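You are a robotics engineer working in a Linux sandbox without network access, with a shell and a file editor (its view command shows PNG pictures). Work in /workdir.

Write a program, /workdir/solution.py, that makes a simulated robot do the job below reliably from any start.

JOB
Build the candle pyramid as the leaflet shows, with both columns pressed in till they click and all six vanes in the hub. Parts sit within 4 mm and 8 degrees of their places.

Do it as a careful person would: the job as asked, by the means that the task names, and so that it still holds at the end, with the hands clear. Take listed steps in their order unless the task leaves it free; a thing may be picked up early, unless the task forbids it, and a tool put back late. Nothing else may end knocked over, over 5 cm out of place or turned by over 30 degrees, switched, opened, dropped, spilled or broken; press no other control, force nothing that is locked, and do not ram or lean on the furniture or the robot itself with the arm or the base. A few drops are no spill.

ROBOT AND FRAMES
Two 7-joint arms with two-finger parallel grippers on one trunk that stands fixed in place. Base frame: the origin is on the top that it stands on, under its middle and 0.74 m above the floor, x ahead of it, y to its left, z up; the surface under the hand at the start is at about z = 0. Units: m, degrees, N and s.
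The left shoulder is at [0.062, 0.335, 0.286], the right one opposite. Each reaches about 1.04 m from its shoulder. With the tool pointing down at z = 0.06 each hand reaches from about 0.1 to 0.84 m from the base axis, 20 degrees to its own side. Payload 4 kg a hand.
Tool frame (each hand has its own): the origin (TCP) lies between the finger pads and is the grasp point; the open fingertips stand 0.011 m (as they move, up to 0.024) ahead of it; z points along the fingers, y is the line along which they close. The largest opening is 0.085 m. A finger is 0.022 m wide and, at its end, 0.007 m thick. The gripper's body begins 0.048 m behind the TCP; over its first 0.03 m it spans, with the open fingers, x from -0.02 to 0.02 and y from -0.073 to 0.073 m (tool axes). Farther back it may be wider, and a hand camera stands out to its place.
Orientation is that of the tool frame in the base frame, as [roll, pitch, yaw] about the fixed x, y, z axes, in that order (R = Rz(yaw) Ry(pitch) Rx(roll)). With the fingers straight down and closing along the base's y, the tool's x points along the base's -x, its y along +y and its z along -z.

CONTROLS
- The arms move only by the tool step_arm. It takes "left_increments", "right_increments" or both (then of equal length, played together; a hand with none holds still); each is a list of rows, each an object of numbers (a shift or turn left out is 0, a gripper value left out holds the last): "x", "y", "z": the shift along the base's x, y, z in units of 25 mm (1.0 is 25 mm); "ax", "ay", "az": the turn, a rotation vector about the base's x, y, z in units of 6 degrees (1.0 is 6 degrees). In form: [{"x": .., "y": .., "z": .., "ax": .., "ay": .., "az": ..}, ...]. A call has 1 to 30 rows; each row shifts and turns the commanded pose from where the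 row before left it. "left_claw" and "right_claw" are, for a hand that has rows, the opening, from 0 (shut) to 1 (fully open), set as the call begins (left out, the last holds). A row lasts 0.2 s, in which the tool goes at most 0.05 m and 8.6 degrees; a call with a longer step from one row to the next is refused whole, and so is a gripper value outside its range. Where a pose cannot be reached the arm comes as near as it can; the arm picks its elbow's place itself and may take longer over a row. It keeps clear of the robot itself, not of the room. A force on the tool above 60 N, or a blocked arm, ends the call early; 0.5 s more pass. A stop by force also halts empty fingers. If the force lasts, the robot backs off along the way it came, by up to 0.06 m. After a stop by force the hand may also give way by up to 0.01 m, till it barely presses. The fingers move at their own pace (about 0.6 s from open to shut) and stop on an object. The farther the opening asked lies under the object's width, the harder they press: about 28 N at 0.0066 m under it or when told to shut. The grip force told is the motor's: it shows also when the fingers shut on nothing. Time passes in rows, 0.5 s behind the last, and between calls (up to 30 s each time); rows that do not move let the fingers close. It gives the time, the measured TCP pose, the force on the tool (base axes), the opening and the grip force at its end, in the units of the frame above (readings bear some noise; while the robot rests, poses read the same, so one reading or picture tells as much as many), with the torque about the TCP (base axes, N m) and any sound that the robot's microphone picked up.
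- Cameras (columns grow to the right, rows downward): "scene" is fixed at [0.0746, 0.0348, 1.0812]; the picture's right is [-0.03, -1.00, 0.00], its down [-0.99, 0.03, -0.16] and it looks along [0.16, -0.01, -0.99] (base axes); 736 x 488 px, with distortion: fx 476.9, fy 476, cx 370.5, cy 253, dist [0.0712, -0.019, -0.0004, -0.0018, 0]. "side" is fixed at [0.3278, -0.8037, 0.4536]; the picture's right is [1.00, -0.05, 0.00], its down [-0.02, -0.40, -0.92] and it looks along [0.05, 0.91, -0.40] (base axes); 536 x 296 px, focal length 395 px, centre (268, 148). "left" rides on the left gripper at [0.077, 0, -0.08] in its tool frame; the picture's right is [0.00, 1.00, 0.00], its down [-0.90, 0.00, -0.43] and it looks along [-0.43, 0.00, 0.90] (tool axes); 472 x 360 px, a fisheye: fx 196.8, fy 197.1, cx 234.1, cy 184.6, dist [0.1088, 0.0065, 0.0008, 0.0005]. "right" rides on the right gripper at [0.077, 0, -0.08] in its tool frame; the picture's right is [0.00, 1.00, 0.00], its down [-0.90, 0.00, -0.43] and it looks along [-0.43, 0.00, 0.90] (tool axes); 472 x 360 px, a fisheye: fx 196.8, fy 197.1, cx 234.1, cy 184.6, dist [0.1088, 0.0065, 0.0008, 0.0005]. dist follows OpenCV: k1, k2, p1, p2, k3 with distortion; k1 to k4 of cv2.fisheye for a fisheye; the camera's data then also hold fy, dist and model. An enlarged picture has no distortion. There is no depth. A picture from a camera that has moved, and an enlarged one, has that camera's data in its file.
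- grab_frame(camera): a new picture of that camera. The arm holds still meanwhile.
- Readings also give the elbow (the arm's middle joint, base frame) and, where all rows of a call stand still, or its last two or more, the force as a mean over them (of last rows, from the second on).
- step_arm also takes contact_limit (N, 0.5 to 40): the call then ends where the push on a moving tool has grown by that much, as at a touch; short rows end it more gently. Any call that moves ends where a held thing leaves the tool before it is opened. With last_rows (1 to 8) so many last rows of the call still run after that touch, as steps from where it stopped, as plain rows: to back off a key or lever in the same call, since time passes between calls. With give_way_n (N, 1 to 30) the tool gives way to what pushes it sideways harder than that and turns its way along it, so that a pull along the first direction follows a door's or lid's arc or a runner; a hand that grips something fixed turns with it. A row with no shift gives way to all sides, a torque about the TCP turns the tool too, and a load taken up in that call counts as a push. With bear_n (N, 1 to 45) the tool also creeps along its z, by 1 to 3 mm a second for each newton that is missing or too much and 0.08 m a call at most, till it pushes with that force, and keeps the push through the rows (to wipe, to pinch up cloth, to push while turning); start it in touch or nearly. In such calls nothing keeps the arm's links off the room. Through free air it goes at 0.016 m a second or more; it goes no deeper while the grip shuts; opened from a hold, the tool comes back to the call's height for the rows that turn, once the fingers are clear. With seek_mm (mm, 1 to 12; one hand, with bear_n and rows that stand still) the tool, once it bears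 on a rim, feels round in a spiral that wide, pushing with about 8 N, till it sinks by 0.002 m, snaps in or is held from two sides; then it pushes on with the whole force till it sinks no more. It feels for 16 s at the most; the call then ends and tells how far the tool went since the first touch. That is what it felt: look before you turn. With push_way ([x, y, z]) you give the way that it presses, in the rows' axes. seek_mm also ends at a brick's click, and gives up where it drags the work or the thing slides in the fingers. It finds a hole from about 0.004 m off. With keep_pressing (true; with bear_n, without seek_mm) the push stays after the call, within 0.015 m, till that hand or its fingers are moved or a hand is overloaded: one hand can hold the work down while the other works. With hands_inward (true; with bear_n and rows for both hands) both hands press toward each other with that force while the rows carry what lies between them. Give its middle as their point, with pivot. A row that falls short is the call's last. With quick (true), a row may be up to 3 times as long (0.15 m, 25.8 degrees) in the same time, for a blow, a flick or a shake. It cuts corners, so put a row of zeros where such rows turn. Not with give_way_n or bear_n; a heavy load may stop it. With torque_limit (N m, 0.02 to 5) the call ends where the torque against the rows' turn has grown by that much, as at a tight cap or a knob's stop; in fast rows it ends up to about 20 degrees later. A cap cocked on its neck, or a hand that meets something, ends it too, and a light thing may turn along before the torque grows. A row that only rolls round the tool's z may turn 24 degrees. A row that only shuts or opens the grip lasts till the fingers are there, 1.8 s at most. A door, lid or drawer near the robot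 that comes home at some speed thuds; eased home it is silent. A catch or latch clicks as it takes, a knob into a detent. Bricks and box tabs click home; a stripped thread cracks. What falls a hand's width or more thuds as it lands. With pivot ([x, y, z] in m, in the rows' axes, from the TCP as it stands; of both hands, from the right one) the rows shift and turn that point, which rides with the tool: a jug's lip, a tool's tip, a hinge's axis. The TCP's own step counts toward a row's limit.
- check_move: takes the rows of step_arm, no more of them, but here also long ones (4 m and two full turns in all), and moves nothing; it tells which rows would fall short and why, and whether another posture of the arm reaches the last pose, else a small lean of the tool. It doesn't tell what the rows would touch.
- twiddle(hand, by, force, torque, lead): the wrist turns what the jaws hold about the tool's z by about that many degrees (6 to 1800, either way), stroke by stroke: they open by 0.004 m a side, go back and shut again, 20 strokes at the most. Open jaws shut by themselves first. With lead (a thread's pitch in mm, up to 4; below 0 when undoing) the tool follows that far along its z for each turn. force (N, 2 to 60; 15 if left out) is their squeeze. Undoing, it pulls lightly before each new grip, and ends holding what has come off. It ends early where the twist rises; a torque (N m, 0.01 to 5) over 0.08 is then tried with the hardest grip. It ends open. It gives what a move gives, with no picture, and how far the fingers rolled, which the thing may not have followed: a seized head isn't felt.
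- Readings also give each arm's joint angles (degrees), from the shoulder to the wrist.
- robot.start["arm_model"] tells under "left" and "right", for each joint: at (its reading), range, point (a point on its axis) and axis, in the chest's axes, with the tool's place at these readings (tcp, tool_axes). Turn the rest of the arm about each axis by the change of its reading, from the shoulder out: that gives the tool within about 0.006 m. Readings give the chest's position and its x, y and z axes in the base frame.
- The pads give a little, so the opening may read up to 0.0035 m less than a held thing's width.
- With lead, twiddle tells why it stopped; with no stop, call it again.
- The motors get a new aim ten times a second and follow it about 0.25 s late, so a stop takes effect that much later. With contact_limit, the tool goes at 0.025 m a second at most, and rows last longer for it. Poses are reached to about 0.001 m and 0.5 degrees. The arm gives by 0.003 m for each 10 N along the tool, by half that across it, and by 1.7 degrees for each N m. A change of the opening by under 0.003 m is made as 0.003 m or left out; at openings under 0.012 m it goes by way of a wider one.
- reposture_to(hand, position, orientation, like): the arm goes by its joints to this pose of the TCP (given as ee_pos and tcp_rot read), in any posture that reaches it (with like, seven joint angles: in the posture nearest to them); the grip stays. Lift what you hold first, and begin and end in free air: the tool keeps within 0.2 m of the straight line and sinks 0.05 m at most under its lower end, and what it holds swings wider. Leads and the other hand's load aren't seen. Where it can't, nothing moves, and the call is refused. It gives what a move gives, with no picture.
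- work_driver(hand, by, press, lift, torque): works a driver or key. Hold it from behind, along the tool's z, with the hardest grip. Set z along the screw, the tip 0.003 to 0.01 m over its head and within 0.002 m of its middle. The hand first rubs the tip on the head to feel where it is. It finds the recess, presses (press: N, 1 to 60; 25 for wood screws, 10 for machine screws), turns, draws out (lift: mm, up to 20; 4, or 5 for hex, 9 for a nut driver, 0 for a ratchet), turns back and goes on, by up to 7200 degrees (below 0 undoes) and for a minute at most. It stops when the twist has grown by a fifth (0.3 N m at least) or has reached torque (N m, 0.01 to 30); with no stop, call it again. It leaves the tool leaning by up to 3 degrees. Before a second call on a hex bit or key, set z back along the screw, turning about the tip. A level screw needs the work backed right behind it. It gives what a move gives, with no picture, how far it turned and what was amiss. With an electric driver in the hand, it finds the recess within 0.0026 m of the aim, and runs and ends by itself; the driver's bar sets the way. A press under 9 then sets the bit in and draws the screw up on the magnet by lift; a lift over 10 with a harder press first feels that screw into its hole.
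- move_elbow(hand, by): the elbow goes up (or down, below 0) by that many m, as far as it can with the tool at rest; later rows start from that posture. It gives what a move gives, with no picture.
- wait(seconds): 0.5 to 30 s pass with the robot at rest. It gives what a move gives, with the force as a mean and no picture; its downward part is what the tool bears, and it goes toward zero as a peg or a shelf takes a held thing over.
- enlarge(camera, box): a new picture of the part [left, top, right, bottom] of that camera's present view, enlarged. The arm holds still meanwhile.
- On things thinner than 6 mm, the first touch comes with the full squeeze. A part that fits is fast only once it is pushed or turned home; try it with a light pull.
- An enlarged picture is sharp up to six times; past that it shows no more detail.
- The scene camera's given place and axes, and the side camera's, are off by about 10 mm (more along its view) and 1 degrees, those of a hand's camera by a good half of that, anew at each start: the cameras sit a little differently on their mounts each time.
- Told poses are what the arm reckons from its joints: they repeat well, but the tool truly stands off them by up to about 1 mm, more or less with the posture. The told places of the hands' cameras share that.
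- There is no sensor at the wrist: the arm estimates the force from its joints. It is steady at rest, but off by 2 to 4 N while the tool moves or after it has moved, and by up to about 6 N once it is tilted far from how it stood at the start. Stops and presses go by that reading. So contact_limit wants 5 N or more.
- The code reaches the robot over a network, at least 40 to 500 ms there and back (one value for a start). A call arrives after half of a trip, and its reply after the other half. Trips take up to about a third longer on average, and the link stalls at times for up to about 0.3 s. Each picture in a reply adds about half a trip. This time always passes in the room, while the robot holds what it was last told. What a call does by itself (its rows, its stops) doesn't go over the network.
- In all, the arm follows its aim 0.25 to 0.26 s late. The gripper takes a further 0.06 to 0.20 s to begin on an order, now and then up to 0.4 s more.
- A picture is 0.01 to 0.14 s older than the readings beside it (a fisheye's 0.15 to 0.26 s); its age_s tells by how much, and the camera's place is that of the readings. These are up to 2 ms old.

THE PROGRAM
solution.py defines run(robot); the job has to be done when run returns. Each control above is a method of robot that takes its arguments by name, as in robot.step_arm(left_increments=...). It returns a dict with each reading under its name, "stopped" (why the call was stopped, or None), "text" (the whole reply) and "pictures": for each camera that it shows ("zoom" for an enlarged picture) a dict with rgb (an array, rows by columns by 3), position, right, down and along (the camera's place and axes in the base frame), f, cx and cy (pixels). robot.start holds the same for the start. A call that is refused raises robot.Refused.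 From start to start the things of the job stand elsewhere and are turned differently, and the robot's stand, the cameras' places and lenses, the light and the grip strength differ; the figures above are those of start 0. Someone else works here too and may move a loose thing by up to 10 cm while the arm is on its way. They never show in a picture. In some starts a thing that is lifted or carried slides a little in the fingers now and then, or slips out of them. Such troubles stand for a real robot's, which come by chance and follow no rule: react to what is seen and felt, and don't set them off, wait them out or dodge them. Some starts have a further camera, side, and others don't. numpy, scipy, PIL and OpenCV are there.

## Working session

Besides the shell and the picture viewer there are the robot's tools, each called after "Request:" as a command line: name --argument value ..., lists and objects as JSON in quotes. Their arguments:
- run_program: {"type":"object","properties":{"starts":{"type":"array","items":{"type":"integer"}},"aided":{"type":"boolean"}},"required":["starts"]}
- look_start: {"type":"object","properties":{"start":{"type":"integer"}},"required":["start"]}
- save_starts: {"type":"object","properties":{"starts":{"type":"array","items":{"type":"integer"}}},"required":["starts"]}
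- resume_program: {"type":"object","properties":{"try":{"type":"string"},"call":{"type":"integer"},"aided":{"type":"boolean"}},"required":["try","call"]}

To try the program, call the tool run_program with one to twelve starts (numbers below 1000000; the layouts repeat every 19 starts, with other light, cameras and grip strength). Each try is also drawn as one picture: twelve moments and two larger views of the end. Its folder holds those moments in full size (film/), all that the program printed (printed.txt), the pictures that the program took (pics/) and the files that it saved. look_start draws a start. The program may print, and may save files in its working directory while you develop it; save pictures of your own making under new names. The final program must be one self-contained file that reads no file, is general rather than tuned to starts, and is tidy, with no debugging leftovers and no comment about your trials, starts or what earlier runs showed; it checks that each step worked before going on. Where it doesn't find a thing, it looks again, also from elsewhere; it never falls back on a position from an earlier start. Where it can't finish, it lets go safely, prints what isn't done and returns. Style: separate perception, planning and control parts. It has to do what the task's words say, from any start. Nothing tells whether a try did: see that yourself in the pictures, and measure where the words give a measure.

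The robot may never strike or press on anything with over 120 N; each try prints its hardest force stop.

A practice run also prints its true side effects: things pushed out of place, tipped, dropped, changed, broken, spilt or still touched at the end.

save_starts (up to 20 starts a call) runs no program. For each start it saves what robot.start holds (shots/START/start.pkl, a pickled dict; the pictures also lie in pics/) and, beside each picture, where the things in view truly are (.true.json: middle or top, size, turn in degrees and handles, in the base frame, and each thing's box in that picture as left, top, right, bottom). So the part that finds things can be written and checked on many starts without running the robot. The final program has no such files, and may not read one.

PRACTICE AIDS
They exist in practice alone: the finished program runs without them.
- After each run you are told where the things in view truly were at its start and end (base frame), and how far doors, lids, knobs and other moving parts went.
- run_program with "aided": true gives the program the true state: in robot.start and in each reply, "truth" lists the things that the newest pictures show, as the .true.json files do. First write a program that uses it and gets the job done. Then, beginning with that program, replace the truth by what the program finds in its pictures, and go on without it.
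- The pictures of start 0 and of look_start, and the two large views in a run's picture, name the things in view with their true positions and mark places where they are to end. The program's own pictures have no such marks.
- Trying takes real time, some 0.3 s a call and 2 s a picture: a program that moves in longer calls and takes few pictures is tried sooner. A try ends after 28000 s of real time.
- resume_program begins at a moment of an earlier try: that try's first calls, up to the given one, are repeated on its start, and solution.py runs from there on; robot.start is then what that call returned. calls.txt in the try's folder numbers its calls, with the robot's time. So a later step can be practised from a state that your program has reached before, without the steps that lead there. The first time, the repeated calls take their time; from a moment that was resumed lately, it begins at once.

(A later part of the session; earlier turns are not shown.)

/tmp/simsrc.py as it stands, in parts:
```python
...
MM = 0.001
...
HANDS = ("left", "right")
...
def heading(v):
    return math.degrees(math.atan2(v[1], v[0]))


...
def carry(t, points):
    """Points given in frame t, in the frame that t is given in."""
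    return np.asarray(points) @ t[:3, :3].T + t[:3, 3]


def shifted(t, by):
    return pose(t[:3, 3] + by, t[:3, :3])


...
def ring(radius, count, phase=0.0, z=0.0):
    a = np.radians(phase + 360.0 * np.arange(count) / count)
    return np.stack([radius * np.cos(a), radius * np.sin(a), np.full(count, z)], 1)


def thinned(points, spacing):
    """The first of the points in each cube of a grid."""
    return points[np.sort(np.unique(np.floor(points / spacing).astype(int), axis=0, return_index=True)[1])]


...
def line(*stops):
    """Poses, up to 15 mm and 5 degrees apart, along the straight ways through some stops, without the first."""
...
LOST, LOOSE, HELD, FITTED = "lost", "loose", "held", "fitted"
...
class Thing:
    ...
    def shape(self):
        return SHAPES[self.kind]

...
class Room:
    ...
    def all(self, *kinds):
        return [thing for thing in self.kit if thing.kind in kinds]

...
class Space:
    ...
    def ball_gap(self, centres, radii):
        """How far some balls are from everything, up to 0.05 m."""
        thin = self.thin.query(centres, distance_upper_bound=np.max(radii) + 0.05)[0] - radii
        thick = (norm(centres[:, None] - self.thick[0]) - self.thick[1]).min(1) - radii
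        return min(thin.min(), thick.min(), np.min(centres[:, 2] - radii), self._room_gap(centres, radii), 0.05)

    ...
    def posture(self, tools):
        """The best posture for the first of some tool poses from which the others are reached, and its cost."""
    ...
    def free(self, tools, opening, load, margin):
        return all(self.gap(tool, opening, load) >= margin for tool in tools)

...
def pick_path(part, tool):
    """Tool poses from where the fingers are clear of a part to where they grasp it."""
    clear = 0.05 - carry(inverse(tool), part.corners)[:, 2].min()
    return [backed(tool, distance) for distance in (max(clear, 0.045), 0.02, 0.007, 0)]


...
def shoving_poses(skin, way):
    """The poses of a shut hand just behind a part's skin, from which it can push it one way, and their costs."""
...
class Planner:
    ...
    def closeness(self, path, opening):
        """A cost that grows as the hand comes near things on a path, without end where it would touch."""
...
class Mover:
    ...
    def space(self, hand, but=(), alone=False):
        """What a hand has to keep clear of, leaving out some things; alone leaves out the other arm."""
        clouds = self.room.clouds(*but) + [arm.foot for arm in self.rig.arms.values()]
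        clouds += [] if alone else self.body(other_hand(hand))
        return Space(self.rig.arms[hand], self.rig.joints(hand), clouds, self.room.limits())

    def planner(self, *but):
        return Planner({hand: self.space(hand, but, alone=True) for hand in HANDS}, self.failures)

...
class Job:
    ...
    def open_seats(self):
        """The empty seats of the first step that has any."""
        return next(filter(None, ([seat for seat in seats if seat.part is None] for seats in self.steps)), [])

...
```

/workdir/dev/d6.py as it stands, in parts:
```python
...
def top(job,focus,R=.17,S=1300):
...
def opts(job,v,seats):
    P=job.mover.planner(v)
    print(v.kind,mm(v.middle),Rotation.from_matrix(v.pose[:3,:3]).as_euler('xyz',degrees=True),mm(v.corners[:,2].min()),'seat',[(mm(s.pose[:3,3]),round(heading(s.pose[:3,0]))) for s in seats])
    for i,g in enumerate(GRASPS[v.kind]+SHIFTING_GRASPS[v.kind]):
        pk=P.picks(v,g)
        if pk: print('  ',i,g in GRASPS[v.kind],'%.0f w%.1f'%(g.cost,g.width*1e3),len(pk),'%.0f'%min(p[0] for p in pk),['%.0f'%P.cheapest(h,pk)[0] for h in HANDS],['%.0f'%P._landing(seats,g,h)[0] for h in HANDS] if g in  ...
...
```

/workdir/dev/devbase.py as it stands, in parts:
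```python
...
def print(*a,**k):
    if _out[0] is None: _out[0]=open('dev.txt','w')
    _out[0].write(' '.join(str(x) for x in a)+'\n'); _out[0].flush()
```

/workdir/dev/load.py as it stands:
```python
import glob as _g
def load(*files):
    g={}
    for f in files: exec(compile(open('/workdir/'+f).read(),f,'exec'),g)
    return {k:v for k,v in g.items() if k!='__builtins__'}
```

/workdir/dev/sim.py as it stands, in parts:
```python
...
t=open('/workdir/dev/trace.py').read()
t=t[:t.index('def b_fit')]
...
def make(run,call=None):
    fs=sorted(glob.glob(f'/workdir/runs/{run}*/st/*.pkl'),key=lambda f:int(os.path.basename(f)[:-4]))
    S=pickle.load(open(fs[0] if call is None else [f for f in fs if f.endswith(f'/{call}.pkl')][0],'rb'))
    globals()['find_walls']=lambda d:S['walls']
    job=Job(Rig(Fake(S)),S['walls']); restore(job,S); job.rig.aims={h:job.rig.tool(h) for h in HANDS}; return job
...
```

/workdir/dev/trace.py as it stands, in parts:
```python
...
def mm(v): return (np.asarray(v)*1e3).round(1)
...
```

View /workdir/runs/027_start44/film.png

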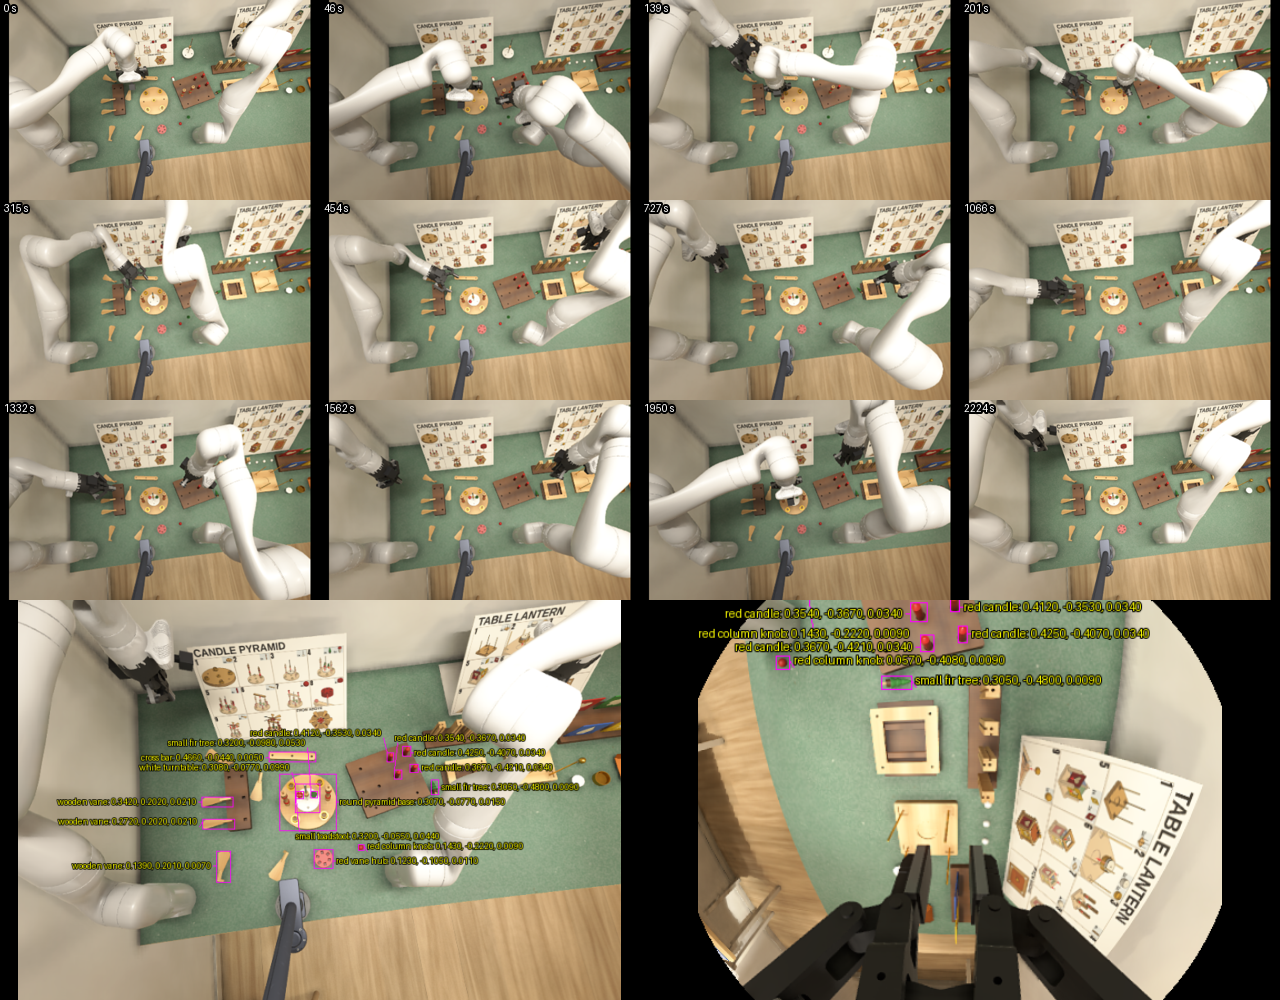

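```bash
cd /workdir/dev; cat > /tmp/a.py <<'E'
from d6 import *
job=make('027_start44',262); C=job.room.clutter
m=(abs(C[:,0]-.33)<.15)&(C[:,1]<-.47)&(C[:,1]>-.70); C=C[m]
xs=np.arange(.48,.18,-.01); ys=np.arange(-.47,-.70,-.01)
print('     ',' '.join('%3d'%(-y*1000) for y in ys))
for x in xs: print('%4d '%(x*1000),' '.join('%3d'%(1000*C[(abs(C[:,0]-x)<.005)&(abs(C[:,1]-y)<.005),2].max(initial=0)) for y in ys).replace('  0','  .'))
for c in (262,289,423):
    job=make('027_start44',c); seats=job.open_seats()
    for v in [t for t in job.room.all('tree') if t.state==LOOSE]: opts(job,v,seats)
E
PYTHONPATH=. python3 /tmp/a.py; cat ../src/g_motion.py | sed -n 150,307p
```

```text
        def gaps(points, radii):
            local = (points - tool[:3, 3]) @ tool[:3, :3]
            local[:, 1] = np.abs(local[:, 1])
            outside = np.maximum(np.maximum(blocks[:, 0:6:2] - local[:, None], local[:, None] - blocks[:, 1:6:2]), 0)
            across = np.maximum(np.hypot(outside[..., 0], outside[..., 1]) - blocks[:, 6], 0)
            return np.hypot(across, outside[..., 2]).min(1) - radii

        beyond = (np.abs(carry(inverse(tool), self.cube_middles) - [0.022, 0, -0.117]) - [0.077, 0.076, 0.143]).max(1)
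        near = beyond - self.cube_radii < gap
        if gap > 0 and near.any():
            least = gaps(self.cube_middles[near], self.cube_radii[near])
            near[near] = least < min(gap, least.min() + 1.74 * self.CUBE)
            chosen = np.flatnonzero(near[self.cube_of])
            gap = gaps(self.points[chosen], self.radii[chosen]).min(initial=gap)
        return gap

    def gap(self, tool, opening, load):
        """How far the hand and its load, as points in the tool's frame, are from everything."""
        gap = self.hand_gap(tool, opening)
        return gap if load is None else min(gap, self.ball_gap(carry(tool, load), 0.0))

    def posture(self, tools):
        """The best posture for the first of some tool poses from which the others are reached, and its cost."""
        postures = [self.arm.postures(tool) for tool in tools]
        if any(p is None for p in postures):
            return None, math.inf
        postures = np.array(postures)
        slack = self.arm.slack(postures).min(0)
        jump = np.abs(np.diff(postures[..., 3:], axis=0)).max((0, 3)) if len(tools) > 1 else 0
        travel = np.abs(postures[0] - self.joints).max(-1)
        cost = (0.2 * np.abs(SWINGS) + 0.1 * np.abs(postures[0, ..., 2]) + 1.5 * np.maximum(0, 25 - slack)
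                + np.array([[0], [30]]) + 0.1 * travel + np.where((slack < 7) | (jump > 60), math.inf, 0))
        wrist = tools[0][:3, 3] - self.arm.hand * tools[0][:3, 2]
        cost += 400 * max(0.0, -wrist[1] * np.sign(self.arm.shoulder[1]) - 0.03)
        best = None, math.inf
        for flip, swing in list(zip(*np.unravel_index(np.argsort(cost, None), cost.shape)))[:12]:
            if cost[flip, swing] >= best[1]:
                break
            gap = min(self.arm_gap(joints) for joints in postures[:, flip, swing])
            total = cost[flip, swing] + 500 * (0.05 - gap)
            if gap > 0.02 and total < best[1]:
                best = postures[0, flip, swing], total
        return best

    def trace(self, joints, stops):
        """The postures along straight moves through some tool poses, or None if the arm can't make them safely."""
        path = self.arm.follow(joints, line(self.arm.tool(joints), *stops))
        if path is None or self.arm.slack(path).min() < min(4, self.arm.slack(joints) - 0.5):
            return None
        least = min(0.008, self.arm_gap(joints) - 0.002)
        return path if all(self.arm_gap(posture) >= least for posture in path[::-2]) else None

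    def free(self, tools, opening, load, margin):
        return all(self.gap(tool, opening, load) >= margin for tool in tools)

    def _swing(self, start, end, opening, load):
        """The postures in which a move by the joints is made, leg by leg, or None if it isn't free."""
        path = np.linspace(start, end, 2 + int(np.abs(end - start).sum() / 4))
        tools = [self.arm.tool(joints) for joints in path]
        tilts = [180 - lean(tool) for tool in tools]
        if load is not None and max(tilts) > max(tilts[0], tilts[-1]) + 15:
            return None
        least = min(0.01, self.arm_gap(start) - 0.002)
        if any(self.arm_gap(joints) < least for joints in path) or not self.free(tools, opening, load, 0.027):
            return None
        return self._legs(path, np.array([tool[:3, 3] for tool in tools]))

    def _legs(self, path, places):
        """Splits a path till the tool keeps near the straight line of each leg."""
        chord = np.linspace(places[0], places[-1], len(places))
        if norm(places - chord).max() < 0.15 and places[:, 2].min() > chord[:, 2].min() - 0.035:
            return [path[-1]]
        half = len(path) // 2
        return self._legs(path[:half + 1], places[:half + 1]) + self._legs(path[half:], places[half:])

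    def route(self, stops, opening, load, floor):
        """Steps that bring the tool to the first stop, in a posture that reaches the others; None if there are none.

        A step is a tool pose to go to in a straight line, or a posture to go to by the joints.
        Hand and load travel above the floor.
        """
        here, straight, ends = self.arm.tool(self.joints), None, []
        best, _ = self.posture(stops)
        if best is None:
            return None
        lowest = min(here[2, 3], stops[0][2, 3])
        floor += 0.025 if load is None else max(0.025, -(load @ here[2, :3]).min(), -(load @ stops[0][2, :3]).min())
        floor = max(lowest, floor if norm(here[:2, 3] - stops[0][:2, 3]) > 0.04 else 0)
        for height in [floor, *(h for h in TRAVEL_HEIGHTS if h > floor + 0.02)]:
            start, rise = self._exit(self.joints, here, height, opening, load)
            end, _ = self._exit(best, stops[0], height, opening, load)
            if start is None or end is None:
                continue
            for way, posture in self._straight_ways(rise, start, end, stops, opening, load):
                straight = straight or way
                if norm(self.arm.balls(posture) - self.arm.balls(best)).max() < 0.1:
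                    return way
            posture, _ = self.posture([end, *stops])
            if posture is not None and self.trace(posture, stops) is not None:
                ends.append((start, rise, posture))
                legs = self._swing(rise, posture, opening, load)
                if legs:
                    return [start, *legs, stops[0]]
        if straight or not ends:
            return straight
        return self._detour(ends[-2:], stops[0], opening, load)

    def _exit(self, joints, tool, height, opening, load):
        """A pose at some height that a free straight move leads to, and its posture: right above, if there is room."""
        least, top = min(0.003, self.gap(tool, opening, load) - MM), raised(tool, height)
        home = heading(self.arm.shoulder - tool[:3, 3])
        asides = [length * turn(Z, home + angle)[:, 0] for length in (0.05, 0.1, 0.16) for angle in (0, 45, -45, 90, -90, 180)]
        fallback = None, None
        for aside in [np.zeros(3), *asides]:
            out = shifted(top, aside)
            roomy = self.gap(out, opening, load) > 0.027
            if (roomy or not aside.any()) and self.free(line(tool, out), opening, load, least):
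                path = self.trace(joints, [out])
                if path is not None and (roomy or out[2, 3] < tool[2, 3] + 0.001):
                    return out, path[-1]
                fallback = fallback if path is None else (out, path[-1])
        return fallback

    def _straight_ways(self, joints, start, end, stops, opening, load):
        """Free routes of straight moves, with the hand turning the short way or the long way, and their last postures.

        In these the arm picks its elbow's place itself, so the longer they are, the more room the elbow needs,
        and more still where they come near the shoulder's singular posture.
        """
        length = norm(start[:3, 3] - end[:3, 3])
        margin = min(0.015, 0.2 * length + 0.03 * norm(difference(start, end)[3:]))
        middle = between(start, end, 0.5)
        for vias in ([], [pose(middle[:3, 3], turn(Z, 180) @ middle[:3, :3])]):
            way = [start, *vias, end]
            path = self.trace(joints, [*way[1:], stops[0]])
            if path is None or self.arm.slack(path).min() < min(8, self.arm.slack(joints) - 0.5):
                continue
            elbows = np.array([self.arm.balls(posture)[Arm.ELBOW] for posture in path[::-2]])
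            elbow_room = 0.008 + length * (0.15 if np.hypot(path[:, 1], np.abs(path[:, 2]) - 90).min() > 35 else 0.5)
            if (self._room_gap(elbows, Arm.GIRTHS[Arm.ELBOW]) > elbow_room and self.trace(path[-1], stops) is not None
                    and self.free(line(*way), opening, load, margin)):
                yield [*way, stops[0]], path[-1]

    def _detour(self, ends, stop, opening, load):
        """A route by way of one more posture, for one of some (tool pose, first posture, last posture)."""
        chance = np.random.default_rng(0)
        for attempt in range(80):
            start, first, last = ends[attempt % len(ends)]
            halfway = first + chance.uniform(0.2, 0.8) * (last - first)
            tool = raised(shifted(self.arm.tool(halfway), chance.normal(0, 0.02 + attempt * 0.0015, 3)), start[2, 3])
            postures = self.arm.postures(tool)
            via = None if postures is None else postures[0, chance.integers(2, len(SWINGS) - 2)]
            if via is not None and self.arm.slack(via) > 8 and np.abs(via - halfway).max() < 110:
                out = self._swing(first, via, opening, load)
                back = out and self._swing(via, last, opening, load)
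                if back:
                    return [start, *out, *back, stop]
        return NoneTraceback (most recent call last):
  File "/tmp/a.py", line 1, in <module>
    from d6 import *
  File "/workdir/dev/d6.py", line 1, in <module>
    from sim import *
  File "/workdir/dev/sim.py", line 5, in <module>
    open('/tmp/simsrc.py','w').write(src); exec(compile(src,'/tmp/simsrc.py','exec'))
                                           ~~~~^^^^^^^^^^^^^^^^^^^^^^^^^^^^^^^^^^^^^^
  File "/tmp/simsrc.py", line 15, in <module>
    import cv2
ModuleNotFoundError: No module named 'cv2'
```

```bash
cd /workdir/dev; PYTHONPATH=.:$PYTHONPATH python3 /tmp/a.py; sed -n 1,150p ../src/g_motion.py
```

```text
      470 480 490 500 510 520 530 540 550 560 570 580 590 600 610 620 630 640 650 660 670 680 690
 480    .  35  35 115 115 115  60  35 115 115 115  60  55  65 115 115 110  70  60 115 115 130 130
 470    .  35 105 130 130 130  65  85 130 130 130  80  85 130 130 130 110  85 130 130 130 130 130
 459    .  35 105 130 130 130 110 110 130 130 130 110 110 130 130 130 110  95 130 130 130 130 130
 449    .  35 105 130 130  65 130 130 130 130 130 130 130 130 120 110  95  85  70  60  45  35  25
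 439    .  35 105 130 130 125 130 130 130 130 130 130 130 130 120 110  95  85  70  60  45  35  25
 429    .   .   .   .   .   .   .   .   .   .   .   .   .   .   .   .   .   .   .   .   .   .   .
 419    .   .   .   .   .   .   .   .   .   .   .   .   .   .   .   .   .   .   .   .   .   .   .
 409    .   .   .   .   .   .   .   .   .   .   .   .   .   .   .   .   .   .   .   .   .   .   .
 399    .   .   .   .   .   .   .   .   .   .   .   .   .   .   .   .   .   .   .   .   .   .   .
 389    .   .   .   .   .   .   .   .   .   .   .   .   .   .   .   .   .   .   .   .   .   .   .
 379    .   .   .   .   .   .  30  30  30  30  60  60  60  60  55  55  55  50  40  25   .   .   .
 369    .   .   .   .   .  45  45  45  45 120 120 120 115 105  95  80  65  55  40  25  10   .   .
 359    .   .   .   .   .  60  60 130 130 130 130 130 120 105  95  80  65  55  40  25  10   .   .
 349    .   .   .   .   .  70 130 130 130 130 130 130 120 105  95  80  65  55  40  25  10   .   .
 339    .   .   .   .   . 130 130 130 130 130 130 130 120 105  95  80  65  55  40  25  10   .   .
 329    .   .   .   .   .   . 130 130 130 130 130 130 120 105  95  80  65  55  40  25  10   .   .
 319    .   .   .   .   .   . 130 130 130 130 130 130 120 105  95  80  65  55  40  25  10   .   .
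 309    .   .   .   .   . 130 130 130 130 130 130 130 120 105  95  80  65  55  40  25  10   .   .
 299    .   .   .   .   . 130 130 130 130 130 130 130 120 105  95  80  65  55  40  25  10   .   .
 289    .   .   .   .   . 110 115 115 115 115 115 110 110 105  95  80  65  55  40  25  10   .   .
 279    .   .   .   .   .  90  90  90  90  90  90  90  90  90  90  80  65  55  40  25  10   .   .
 269    .   .   .   .   .  70  70  70  70  70  70  70  70  70  70  70  65  55  40  25  10   .   .
 259    .   .   .   .   .  15  50  50  50  50  50  50  50  50  50  50  50  50  40  25  10   .   .
 249    .   .   .   .   .   .   .   .   .   .   .   .   .   .  30  30  30  30  30  25   .   .   .
 239    .   .   .   .   .   .   .   .   .   .   .   .   .   .   .   .   .   .   .   .   .   .   .
 229    .   .   .   .   .   .   .   .   .   .   .   .   .   .   .   .   .   .   .   .   .   .   .
 219    .   .   .   .   .   .   .   .   .   .   .   .   .   .   .   .   .   .   .   .   .   .   .
 209    .   .   .   .   .   .   .   .   .   .   .   .   .   .   .   .   .   .   .   .   .   .   .
 199    .   .   .   .   .   .   .   .   .   .   .   .   .   .   .   .   .   .   .   .   .   .   .
 189    .   .   .   .   .   .   .   .   .   .   .   .   .   .   .   .   .   .   .   .   .   .   .
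tree [ 315.1 -494.6    9.4] [-173.172   82.446  122.936] 0.0 seat [(array([293.2, -98.3,  25.3]), -121)]
   23 False 66 w21.2 2 53 ['inf', '84'] 
   25 False 61 w21.2 1 71 ['inf', 'inf'] 
   32 False 32 w21.2 2 56 ['202', 'inf'] 
   36 False 77 w21.2 2 41 ['187', 'inf'] 
   63 False 79 w21.2 2 27 ['inf', '59'] 
   65 False 74 w21.2 2 52 ['inf', 'inf'] 
   72 False 45 w21.2 2 48 ['193', 'inf'] 
   73 False 95 w21.2 1 116 ['257', 'inf'] 
   76 False 90 w21.2 3 40 ['186', 'inf'] 
   103 False 96 w17.0 2 50 ['inf', 'inf'] 
   118 False 106 w17.0 4 42 ['inf', 'inf'] 
   136 False 101 w14.8 4 46 ['248', 'inf'] 
   138 False 100 w14.8 1 49 ['inf', '74'] 
   151 False 111 w14.8 4 39 ['244', 'inf'] 
tree [ 304.4 -504.3    8.9] [ 179.964   79.516 -161.62 ] 0.0 seat [(array([282. , -77. ,  25.3]), 180)]
tree [ 305.1 -480.5    8.7] [ 178.425   78.483 -179.358] 0.0 seat [(array([282.5, -76.3,  25.2]), 179)]


# ======================================================================================================================
# Planning 1: postures and ways of the arms
# ======================================================================================================================

SWINGS = np.arange(-70.0, 71.0, 10.0)
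TRAVEL_HEIGHTS = (0.13, 0.19, 0.25, 0.31, 0.37, 0.43)


def cheapest_first(options, rest_of_cost):
    """Yields (cost, option) by rising cost, from some (part of the cost, option); the rest is reckoned only if needed."""
    queue = sorted((cost, k, False, option) for k, (cost, option) in enumerate(options))
    while queue:
        cost, k, whole, option = heapq.heappop(queue)
        if whole:
            yield cost, option
        elif (total := cost + rest_of_cost(option)) < math.inf:
            heapq.heappush(queue, (total, k, True, option))


class Arm:
    """Shoulder, elbow and wrist as a ball joint, a hinge and a ball joint."""

    GIRTHS, ELBOW = np.array([70, 60, 55, 55, 55, 60, 72, 60, 50, 48, 52, 62, 50]) * MM, 6

    def __init__(self, model, chest):
        points, axes, frame = np.array(model["point"]), unit(model["axis"]), np.eye(4)
        straight = []
        for point, axis, at in zip(points, axes, model["at"]):
            straight.append((carry(frame, point), frame[:3, :3] @ axis))
            rot = turn(axis, -at)
            frame = frame @ pose(point - rot @ point, rot)
        self.signs = np.array([np.sign(axis[2 if i % 2 == 0 else 1]) for i, (_, axis) in enumerate(straight)])
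        heights = [point[2] for point, _ in straight]
        self.shoulder = np.array([straight[0][0][0], straight[0][0][1], heights[1]]) + chest
        self.upper, self.fore = heights[3] - heights[1], heights[5] - heights[3]
        self.hand = carry(frame, model["tcp"])[2] - heights[5]
        self.limits = np.array(model["range"])

    def _links(self, joints):
        """The tool's pose, the elbow, the wrist and the joints' axes."""
        rot, rots = np.eye(3), []
        for k, angle in enumerate(np.radians(joints * self.signs)):
            c, s = math.cos(angle), math.sin(angle)
            rot = rot @ ([[c, 0, s], [0, 1, 0], [-s, 0, c]] if k % 2 else [[c, -s, 0], [s, c, 0], [0, 0, 1]])
            rots.append(rot)
        elbow = self.shoulder + self.upper * rots[1][:, 2]
        wrist = elbow + self.fore * rots[3][:, 2]
        axes = np.array([r[:, 1 if k % 2 else 2] for k, r in enumerate(rots)]) * self.signs[:, None]
        return pose(wrist + self.hand * rot[:, 2], rot * [-1, -1, 1]), elbow, wrist, axes

    @property
    def foot(self):
        """The pillar and the shoulder as balls, (middles, radii), with the room that the robot keeps round them."""
        return np.linspace(self.shoulder * [1, 1, 0], self.shoulder, 12), np.array([59, 59] + [67] * 6 + [70, 76, 80, 80]) * MM

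    def tool(self, joints):
        return self._links(joints)[0]

    def balls(self, joints):
        """The middles of the balls that stand for the links; GIRTHS are their radii."""
        tool, elbow, wrist, _ = self._links(joints)
        return np.vstack([np.linspace(self.shoulder, elbow, 7), np.linspace(elbow, wrist, 6)[1:],
                          wrist + 0.07 * tool[:3, 2]])

    def follow(self, joints, tools):
        """The postures that the least joint motion passes through, or None if the way can't be followed."""
        out = []
        for goal in tools:
            for _ in range(2):
                tool, elbow, wrist, axes = self._links(joints)
                levers = tool[:3, 3] - np.array([self.shoulder] * 3 + [elbow] + [wrist] * 3)
                error = np.concatenate([goal[:3, 3] - tool[:3, 3], np.cross(tool[:3, :3].T, goal[:3, :3].T).sum(0) / 2])
                rates = np.hstack([np.cross(axes, levers), axes])
                step = np.degrees(rates @ np.linalg.solve(rates.T @ rates + 1e-6 * np.eye(6), error))
                joints = joints + step
                if np.abs(step).max() > 16 or self.slack(joints) < -2:
                    return None
            out.append(joints)
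        return np.array(out)

    @staticmethod
    def _ball_joint(rots, flip):
        """The z, y, z angles of rotations, with the y angle of the given sign."""
        bend = flip * np.arccos(np.clip(rots[:, 2, 2], -1, 1))
        return np.degrees([np.arctan2(flip * rots[:, 1, 2], flip * rots[:, 0, 2]), bend,
                           np.arctan2(flip * rots[:, 2, 1], -flip * rots[:, 2, 0])]).T

    def postures(self, tool):
        """The joint angles [wrist flip, swing, joint] for a tool pose, or None; swing 0 has the elbow highest."""
        wrist = tool[:3, 3] - self.hand * tool[:3, 2]
        span = norm(wrist - self.shoulder)
        cos_bend = (span ** 2 - self.upper ** 2 - self.fore ** 2) / (2 * self.upper * self.fore)
        if abs(cos_bend) >= 0.97:
            return None
        way = (wrist - self.shoulder) / span
        up = unit(Z - way[2] * way)
        along = (span ** 2 + self.upper ** 2 - self.fore ** 2) / (2 * span)
        a = np.radians(SWINGS)[:, None]
        out = np.cos(a) * up + np.sin(a) * np.cross(way, up)
        elbows = self.shoulder + along * way + math.sqrt(self.upper ** 2 - along ** 2) * out
        upper, fore, hinge = unit(elbows - self.shoulder), unit(wrist - elbows), np.cross(out, way)
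        at_shoulder = np.stack([np.cross(hinge, upper), hinge, upper], 2)
        at_wrist = np.stack([np.cross(hinge, fore), hinge, fore], 1) @ (tool[:3, :3] * [-1, -1, 1])
        bend = np.full((len(SWINGS), 1), math.degrees(math.acos(cos_bend)))
        forward, backward = (self._ball_joint(at_shoulder, flip) for flip in (1, -1))
        first = np.where(np.abs(forward[:, 2:]) <= 90, forward, backward)
        return np.array([np.hstack([first, bend, self._ball_joint(at_wrist, flip)]) for flip in (1, -1)]) * self.signs

    def slack(self, joints):
        """How far the joint nearest to an end of its range is from it."""
        return np.minimum(joints - self.limits[:, 0], self.limits[:, 1] - joints).min(-1)


class Space:
    """What one arm has to keep clear of: the top, walls as (normal, offset), and clouds as (points, radius)."""

    CUBE = 0.015

    def __init__(self, arm, joints, clouds, walls):
        self.arm, self.joints, self.walls = arm, joints, walls
        clouds = [(points, radius) for points, radius in clouds if len(points)]
        self.points = np.vstack([points for points, _ in clouds]).astype(np.float32)
        self.radii = np.concatenate([np.broadcast_to(radius, len(points)) for points, radius in clouds])
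        thick = self.radii > 0.02
        self.thick, self.thin = (self.points[thick], self.radii[thick]), cKDTree(self.points[~thick])
        cubes = np.floor(self.points / self.CUBE)
        _, first, self.cube_of = np.unique(cubes @ [1, 256, 256 ** 2], return_index=True, return_inverse=True)
        self.cube_middles, self.cube_radii = (cubes[first] + 0.5) * self.CUBE, np.zeros(len(first))
        np.maximum.at(self.cube_radii, self.cube_of, self.radii + 0.87 * self.CUBE)

    def _room_gap(self, points, radii=0.0):
        return min(np.min(offset - points @ normal - radii) for normal, offset in self.walls)

    def ball_gap(self, centres, radii):
        """How far some balls are from everything, up to 0.05 m."""
        thin = self.thin.query(centres, distance_upper_bound=np.max(radii) + 0.05)[0] - radii
        thick = (norm(centres[:, None] - self.thick[0]) - self.thick[1]).min(1) - radii
        return min(thin.min(), thick.min(), np.min(centres[:, 2] - radii), self._room_gap(centres, radii), 0.05)

    def arm_gap(self, joints):
        return self.ball_gap(self.arm.balls(joints)[3:], Arm.GIRTHS[3:])

    def hand_gap(self, tool, opening):
        """How far the hand is from everything, up to 0.03 m."""
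        blocks, corners = gripper_blocks(opening), carry(tool, gripper_shape(opening).corners)
        gap = min(corners[:, 2].min(), self._room_gap(corners), 0.03)

        def gaps(points, radii):
```

```bash
cd /workdir/dev; cat > /tmp/a.py <<'E'
from d6 import *
ims=[]
for c in (262,289,355,423):
    job=make('027_start44',c); seats=job.open_seats()
    v=[t for t in job.room.all('tree') if t.state==LOOSE][0]; P=job.mover.planner(v); space=P.spaces['left']
    skin=carry(v.pose,v.shape.skin); body = thinned(skin[skin[:, 2] > skin[:, 2].min() + 3 * MM], 0.003)
    print(c,mm(v.middle),'gap now %.1f'%(1e3*space.ball_gap(body,0.)))
    for way in ring(1,12):
        gaps=[1e3*space.ball_gap(body+l*way,0.) for l in np.arange(.005,.09,.01)]
        n=0; ok={h:[] for h in HANDS}
        for tool,a in shoving_poses(skin,way):
            path=pick_path(v,tool)
            if P.closeness(path,0.)<math.inf and space.free(line(tool,shifted(tool,.025*way)),0.,None,MM):
                n+=1
                for h in HANDS:
                    cc=P.spaces[h].posture([path[0],tool,shifted(tool,.025*way)])[1]
                    if cc<math.inf: ok[h].append(cc)
        print('  %4.0f'%heading(way),np.round(gaps),n,{h:(len(o),round(min(o,default=0))) for h,o in ok.items()})
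    ims.append(top(job,v))
cv2.imwrite('/workdir/view/a.png',np.hstack(ims))
E
PYTHONPATH=.:$PYTHONPATH python3 /tmp/a.py; grep -n "def gripper_blocks" -A32 ../src/*.py | cut -d- -f3- | cut -c1-160
```

```text
262 [ 315.1 -494.6    9.4] gap now 3.0
     0 [3. 1. 1. 1. 1. 3. 3. 3. 3.] 6 {'left': (2, 107), 'right': (0, 0)}
    30 [3. 3. 3. 2. 1. 1. 1. 0. 0.] 7 {'left': (0, 0), 'right': (0, 0)}
    60 [3. 1. 1. 1. 0. 1. 0. 0. 0.] 0 {'left': (0, 0), 'right': (0, 0)}
    90 [3. 1. 1. 0. 0. 0. 0. 0. 0.] 0 {'left': (0, 0), 'right': (0, 0)}
   120 [3. 1. 1. 0. 1. 0. 0. 1. 0.] 0 {'left': (0, 0), 'right': (0, 0)}
   150 [3. 1. 1. 0. 1. 3. 3. 3. 3.] 1 {'left': (0, 0), 'right': (1, 21)}
   180 [3. 1. 1. 1. 1. 1. 2. 3. 3.] 5 {'left': (1, 107), 'right': (0, 0)}
  -150 [3. 0. 1. 1. 1. 1. 1. 1. 3.] 1 {'left': (0, 0), 'right': (0, 0)}
  -120 [3. 1. 0. 1. 1. 3. 3. 3. 1.] 0 {'left': (0, 0), 'right': (0, 0)}
   -90 [3. 1. 1. 1. 0. 3. 3. 3. 3.] 0 {'left': (0, 0), 'right': (0, 0)}
   -60 [3. 1. 1. 1. 1. 1. 2. 3. 3.] 0 {'left': (0, 0), 'right': (0, 0)}
   -30 [3. 1. 1. 1. 1. 1. 0. 1. 1.] 0 {'left': (0, 0), 'right': (0, 0)}
289 [ 304.4 -504.3    8.9] gap now 3.0
     0 [3. 3. 3. 3. 0. 0. 0. 1. 2.] 3 {'left': (2, 107), 'right': (0, 0)}
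    30 [3. 3. 3. 3. 3. 3. 3. 3. 3.] 0 {'left': (0, 0), 'right': (0, 0)}
    60 [3. 3. 3. 3. 2. 0. 0. 0. 0.] 0 {'left': (0, 0), 'right': (0, 0)}
    90 [3. 3. 3. 1. 0. 1. 1. 0. 1.] 0 {'left': (0, 0), 'right': (0, 0)}
   120 [3. 3. 3. 3. 1. 0. 1. 1. 1.] 0 {'left': (0, 0), 'right': (0, 0)}
   150 [3. 3. 3. 3. 3. 3. 3. 3. 3.] 0 {'left': (0, 0), 'right': (0, 0)}
   180 [3. 2. 1. 0. 3. 3. 3. 3. 3.] 2 {'left': (1, 108), 'right': (0, 0)}
  -150 [3. 3. 0. 1. 1. 1. 1. 1. 3.] 2 {'left': (0, 0), 'right': (0, 0)}
  -120 [3. 3. 3. 3. 1. 0. 1. 0. 1.] 2 {'left': (0, 0), 'right': (2, 35)}
   -90 [3. 3. 2. 1. 3. 3. 3. 3. 3.] 2 {'left': (2, 102), 'right': (0, 0)}
   -60 [3. 3. 1. 1. 3. 3. 3. 3. 3.] 0 {'left': (0, 0), 'right': (0, 0)}
   -30 [3. 3. 1. 1. 1. 2. 1. 1. 1.] 1 {'left': (0, 0), 'right': (1, 46)}
355 [ 324.3 -502.7    8.8] gap now 3.0
     0 [3. 3. 0. 0. 0. 1. 1. 3. 3.] 7 {'left': (6, 105), 'right': (0, 0)}
    30 [3. 3. 3. 3. 3. 3. 3. 3. 3.] 0 {'left': (0, 0), 'right': (0, 0)}
    60 [3. 3. 3. 3. 3. 0. 0. 0. 1.] 0 {'left': (0, 0), 'right': (0, 0)}
    90 [3. 3. 3. 3. 1. 0. 0. 0. 0.] 0 {'left': (0, 0), 'right': (0, 0)}
   120 [3. 3. 3. 3. 0. 0. 0. 1. 1.] 0 {'left': (0, 0), 'right': (0, 0)}
   150 [3. 3. 3. 3. 3. 0. 1. 2. 2.] 0 {'left': (0, 0), 'right': (0, 0)}
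   180 [3. 3. 3. 3. 1. 0. 3. 3. 3.] 3 {'left': (2, 115), 'right': (1, 45)}
  -150 [3. 3. 3. 3. 3. 0. 0. 1. 2.] 3 {'left': (0, 0), 'right': (0, 0)}
  -120 [3. 3. 3. 2. 2. 3. 3. 3. 2.] 1 {'left': (0, 0), 'right': (1, 33)}
   -90 [3. 1. 1. 1. 3. 3. 3. 3. 3.] 1 {'left': (0, 0), 'right': (0, 0)}
   -60 [3. 1. 1. 1. 3. 3. 3. 2. 1.] 2 {'left': (0, 0), 'right': (0, 0)}
   -30 [3. 1. 1. 0. 1. 2. 1. 1. 1.] 2 {'left': (0, 0), 'right': (2, 19)}
423 [ 305.1 -480.5    8.7] gap now 3.0
     0 [3. 3. 3. 3. 3. 3. 3. 3. 3.] 12 {'left': (0, 0), 'right': (0, 0)}
    30 [3. 3. 2. 1. 0. 1. 0. 1. 0.] 4 {'left': (0, 0), 'right': (0, 0)}
    60 [3. 1. 0. 0. 0. 1. 0. 1. 1.] 2 {'left': (0, 0), 'right': (0, 0)}
    90 [3. 1. 0. 1. 1. 0. 1. 1. 0.] 4 {'left': (4, 110), 'right': (0, 0)}
   120 [3. 1. 0. 0. 0. 1. 1. 1. 1.] 0 {'left': (0, 0), 'right': (0, 0)}
   150 [3. 1. 0. 1. 1. 1. 2. 3. 3.] 5 {'left': (0, 0), 'right': (5, 18)}
   180 [3. 3. 3. 3. 3. 3. 3. 3. 3.] 5 {'left': (0, 0), 'right': (0, 0)}
  -150 [3. 3. 3. 3. 3. 2. 1. 2. 3.] 1 {'left': (0, 0), 'right': (1, 24)}
  -120 [3. 3. 3. 2. 1. 1. 1. 1. 1.] 0 {'left': (0, 0), 'right': (0, 0)}
   -90 [3. 3. 3. 3. 2. 1. 3. 3. 3.] 0 {'left': (0, 0), 'right': (0, 0)}
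   -60 [3. 3. 3. 3. 0. 1. 1. 3. 3.] 0 {'left': (0, 0), 'right': (0, 0)}
   -30 [3. 3. 3. 3. 3. 1. 1. 1. 1.] 0 {'left': (0, 0), 'right': (0, 0)}
../src/c_kit.py:113:def gripper_blocks(opening):
    """The hand as rows of (x from, x to, y from, y to, z from, z to, rounding), mirrored in y; the camera is last."""
    half, tip = opening / 2 / MM, fingertip(opening) / MM
    return np.array([(-8, 8, half, half + 7, tip - 38, tip, 0),
                     (-11, 11, half, half + 7, tip - 38, tip - 3.2, 0),
                     (-7, 7, half, half + 13.5, tip - 38, tip - 6, 0),
                     (-20, 20, half, half + 33, tip - 55, tip - 37, 0),
                     (-20, 20, min(half, 10), 62 + 0.3 * half, -100, tip - 53, 0),
                     (-22, 22, 0, 45, -100, -48, 0),
                     (0, 0, 0, 0, -132, -90, 40),
                     (0, 0, 0, 0, -260, -132, 47),
                     (-55, -30, 0, 18, -123, -83, 0),
                     (30, 81, 0, 46, -173, -131, 0),
                     (30, 99, 0, 22, -125, -80, 0)]) * MM


@functools.lru_cache(maxsize=None)
def _gripper_shape(millimetres, with_camera):
    solids = []
    for x0, x1, y0, y1, z0, z1, rounding in gripper_blocks(millimetres * MM)[:None if with_camera else -1] / MM:
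        if rounding:
            solids.append(turned([(rounding, z0), (rounding, z1)], "dark", sides=12))
        else:
            solids += [block((x0, x1), (side * y0, side * y1), (z0, z1)) for side in (1, -1)]
    return Shape("gripper", solids, spacing=5 * MM)


def gripper_shape(opening, with_camera=True):
    return _gripper_shape(round(opening / MM), with_camera)


def hand_turn(side, tilt=0.0):
    """The tool pointing down with its camera toward a heading; a tilt leans the hand over to the camera's side."""
```

```bash
cd /workdir; sed -n 270,284p runs/027_start44/calls.txt | cut -c1-260; cat dev/lg.py | head -40; cat dev/devbase.py
```

```text
270 527.9 s step_arm
271 531.9 s step_arm
272 532.9 s step_arm
273 535.7 s step_arm
274 548.6 s step_arm
275 550.3 s step_arm
276 550.4 s enlarge
277 551.6 s step_arm
278 554.5 s step_arm
279 556.1 s step_arm
280 557.9 s step_arm
281 558.9 s step_arm
282 561.5 s step_arm
283 568.4 s step_arm
284 571.0 s step_arm
import pickle,sys,glob
from load import load
globals().update(load(*sorted(f[9:] for f in glob.glob('/workdir/src/*.py')),'dev/tools.py'))
def getlog(run):
    D=pickle.load(open(f'/workdir/runs/{run}/log.pkl','rb'))
    for p in D[0]: p['rgb']=cv2.imdecode(p['rgb'],1)
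    return D
ARMS={}
def topic(p,lens=None,shift=.25,twist=.04):
    if not ARMS:
        st=pickle.load(open('/workdir/shots/0/start.pkl','rb')); ARMS.update({h:Arm(st['arm_model'][h],np.array(st['chest position'])) for h in HANDS})
    class R:
        arms=ARMS; tool=lambda s,h:p['T'][h]; joints=lambda s,h:p['q'][h]; opening=lambda s,h:p['opening'][h]
    P=Picture(p,[Unknown(np.eye(4),shift,twist),p['lens'] if lens is None else lens,inverse(p['T'][p['hand']])],p['hand'],Rig.cover(R(),p['hand'])); P.rec=p; P.rgb=p['rgb']; return P
import json
RUNS={2:'010_start2',**{k:f'011_start{k}' for k in (5,6,8,10,11,16,18)}}
NAMES={'base':'base','knob':'knob','turntable':'turntable','toadstool':'toadstool','tree':'tree','candle':'candle','bar':'bar','hub':'hub','wooden vane':'vane'}
def truth(k):
    out=[]
    for f in glob.glob(f'/workdir/shots/{k%19}/pics/*.true.json'):
        for t in json.load(open(f))['things']:
            kind=[v for n,v in NAMES.items() if n in t['name']][0]
            if not any(norm(np.array(t['centre'])-o[1])<.002 for o in out): out.append((kind,np.array(t['centre']),t['yaw'],t['tilt']))
    return out
import pickle, time, json, traceback
np.set_printoptions(precision=3,suppress=True,linewidth=220)
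LOG=[]; CALLS=[0]; MOVES=open('moves.pkl','wb'); WATCH=[]; SAID=[]
_call=Rig.call
def call(self,name,**a):
    CALLS[0]+=1
    q0={h:self.joints(h) for h in HANDS}; T0={h:self.aims[h] for h in HANDS}
    try: r=_call(self,name,**a)
    except Setback as e:
        print('  >> REFUSED call',CALLS[0],name,{k:np.round(v,3).tolist() if isinstance(v,list) and name!='step_arm' else '' for k,v in a.items()},a.get('hand'),{h:q0[h].round().tolist() for h in HANDS},str(e)[:200]); raise
    if name!='enlarge': pickle.dump((CALLS[0],name,a,q0,T0,{h:self.joints(h) for h in HANDS},r['stopped']),MOVES); MOVES.flush()
    for t in r.get('truth',{}).get('things',[]) if isinstance(r.get('truth'),dict) else r.get('truth',[]):
        if WATCH and any(w in t['name'] for w in WATCH):
            msg=' '.join(map(str,('     truth',t['name'],mm(t.get('centre',t.get('middle'))),t.get('tilt'),t.get('yaw'))))
            if msg not in SAID[-6:]: print(msg); SAID.append(msg)
    ex=[l for l in r['text'].split('\n') if l and not l.startswith(('hardest press','truth','left_','right_','t:','chest','left joints','right joints','stops so far','head pan'))]
    if name!='enlarge' and (ex or r['stopped']): print('  >> call',CALLS[0],name,'t=%.0f'%self.readings['t'],r['stopped'],ex)
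    if name=='enlarge':
        p=dict(r['pictures']['zoom']); p['rgb']=cv2.imencode('.png',p['rgb'])[1]
        p.update(hand=a['camera'],box=a['box'],T={h:self.tool(h) for h in HANDS},q={h:self.joints(h) for h in HANDS},opening={h:self.opening(h) for h in HANDS},t=self.readings['t'],call=CALLS[0],lens=self.lenses[a['camera']],offsets=dict(self.offsets),tag=TAG[0])
        LOG.append(p)
    return r
Rig.call=call
TAG=['']
def dd(a,b): return (difference(a,b)*[1e3,1e3,1e3,57.3,57.3,57.3]).round(2)
_out=[None]
def print(*a,**k):
    if _out[0] is None: _out[0]=open('dev.txt','w')
    _out[0].write(' '.join(str(x) for x in a)+'\n'); _out[0].flush()
```

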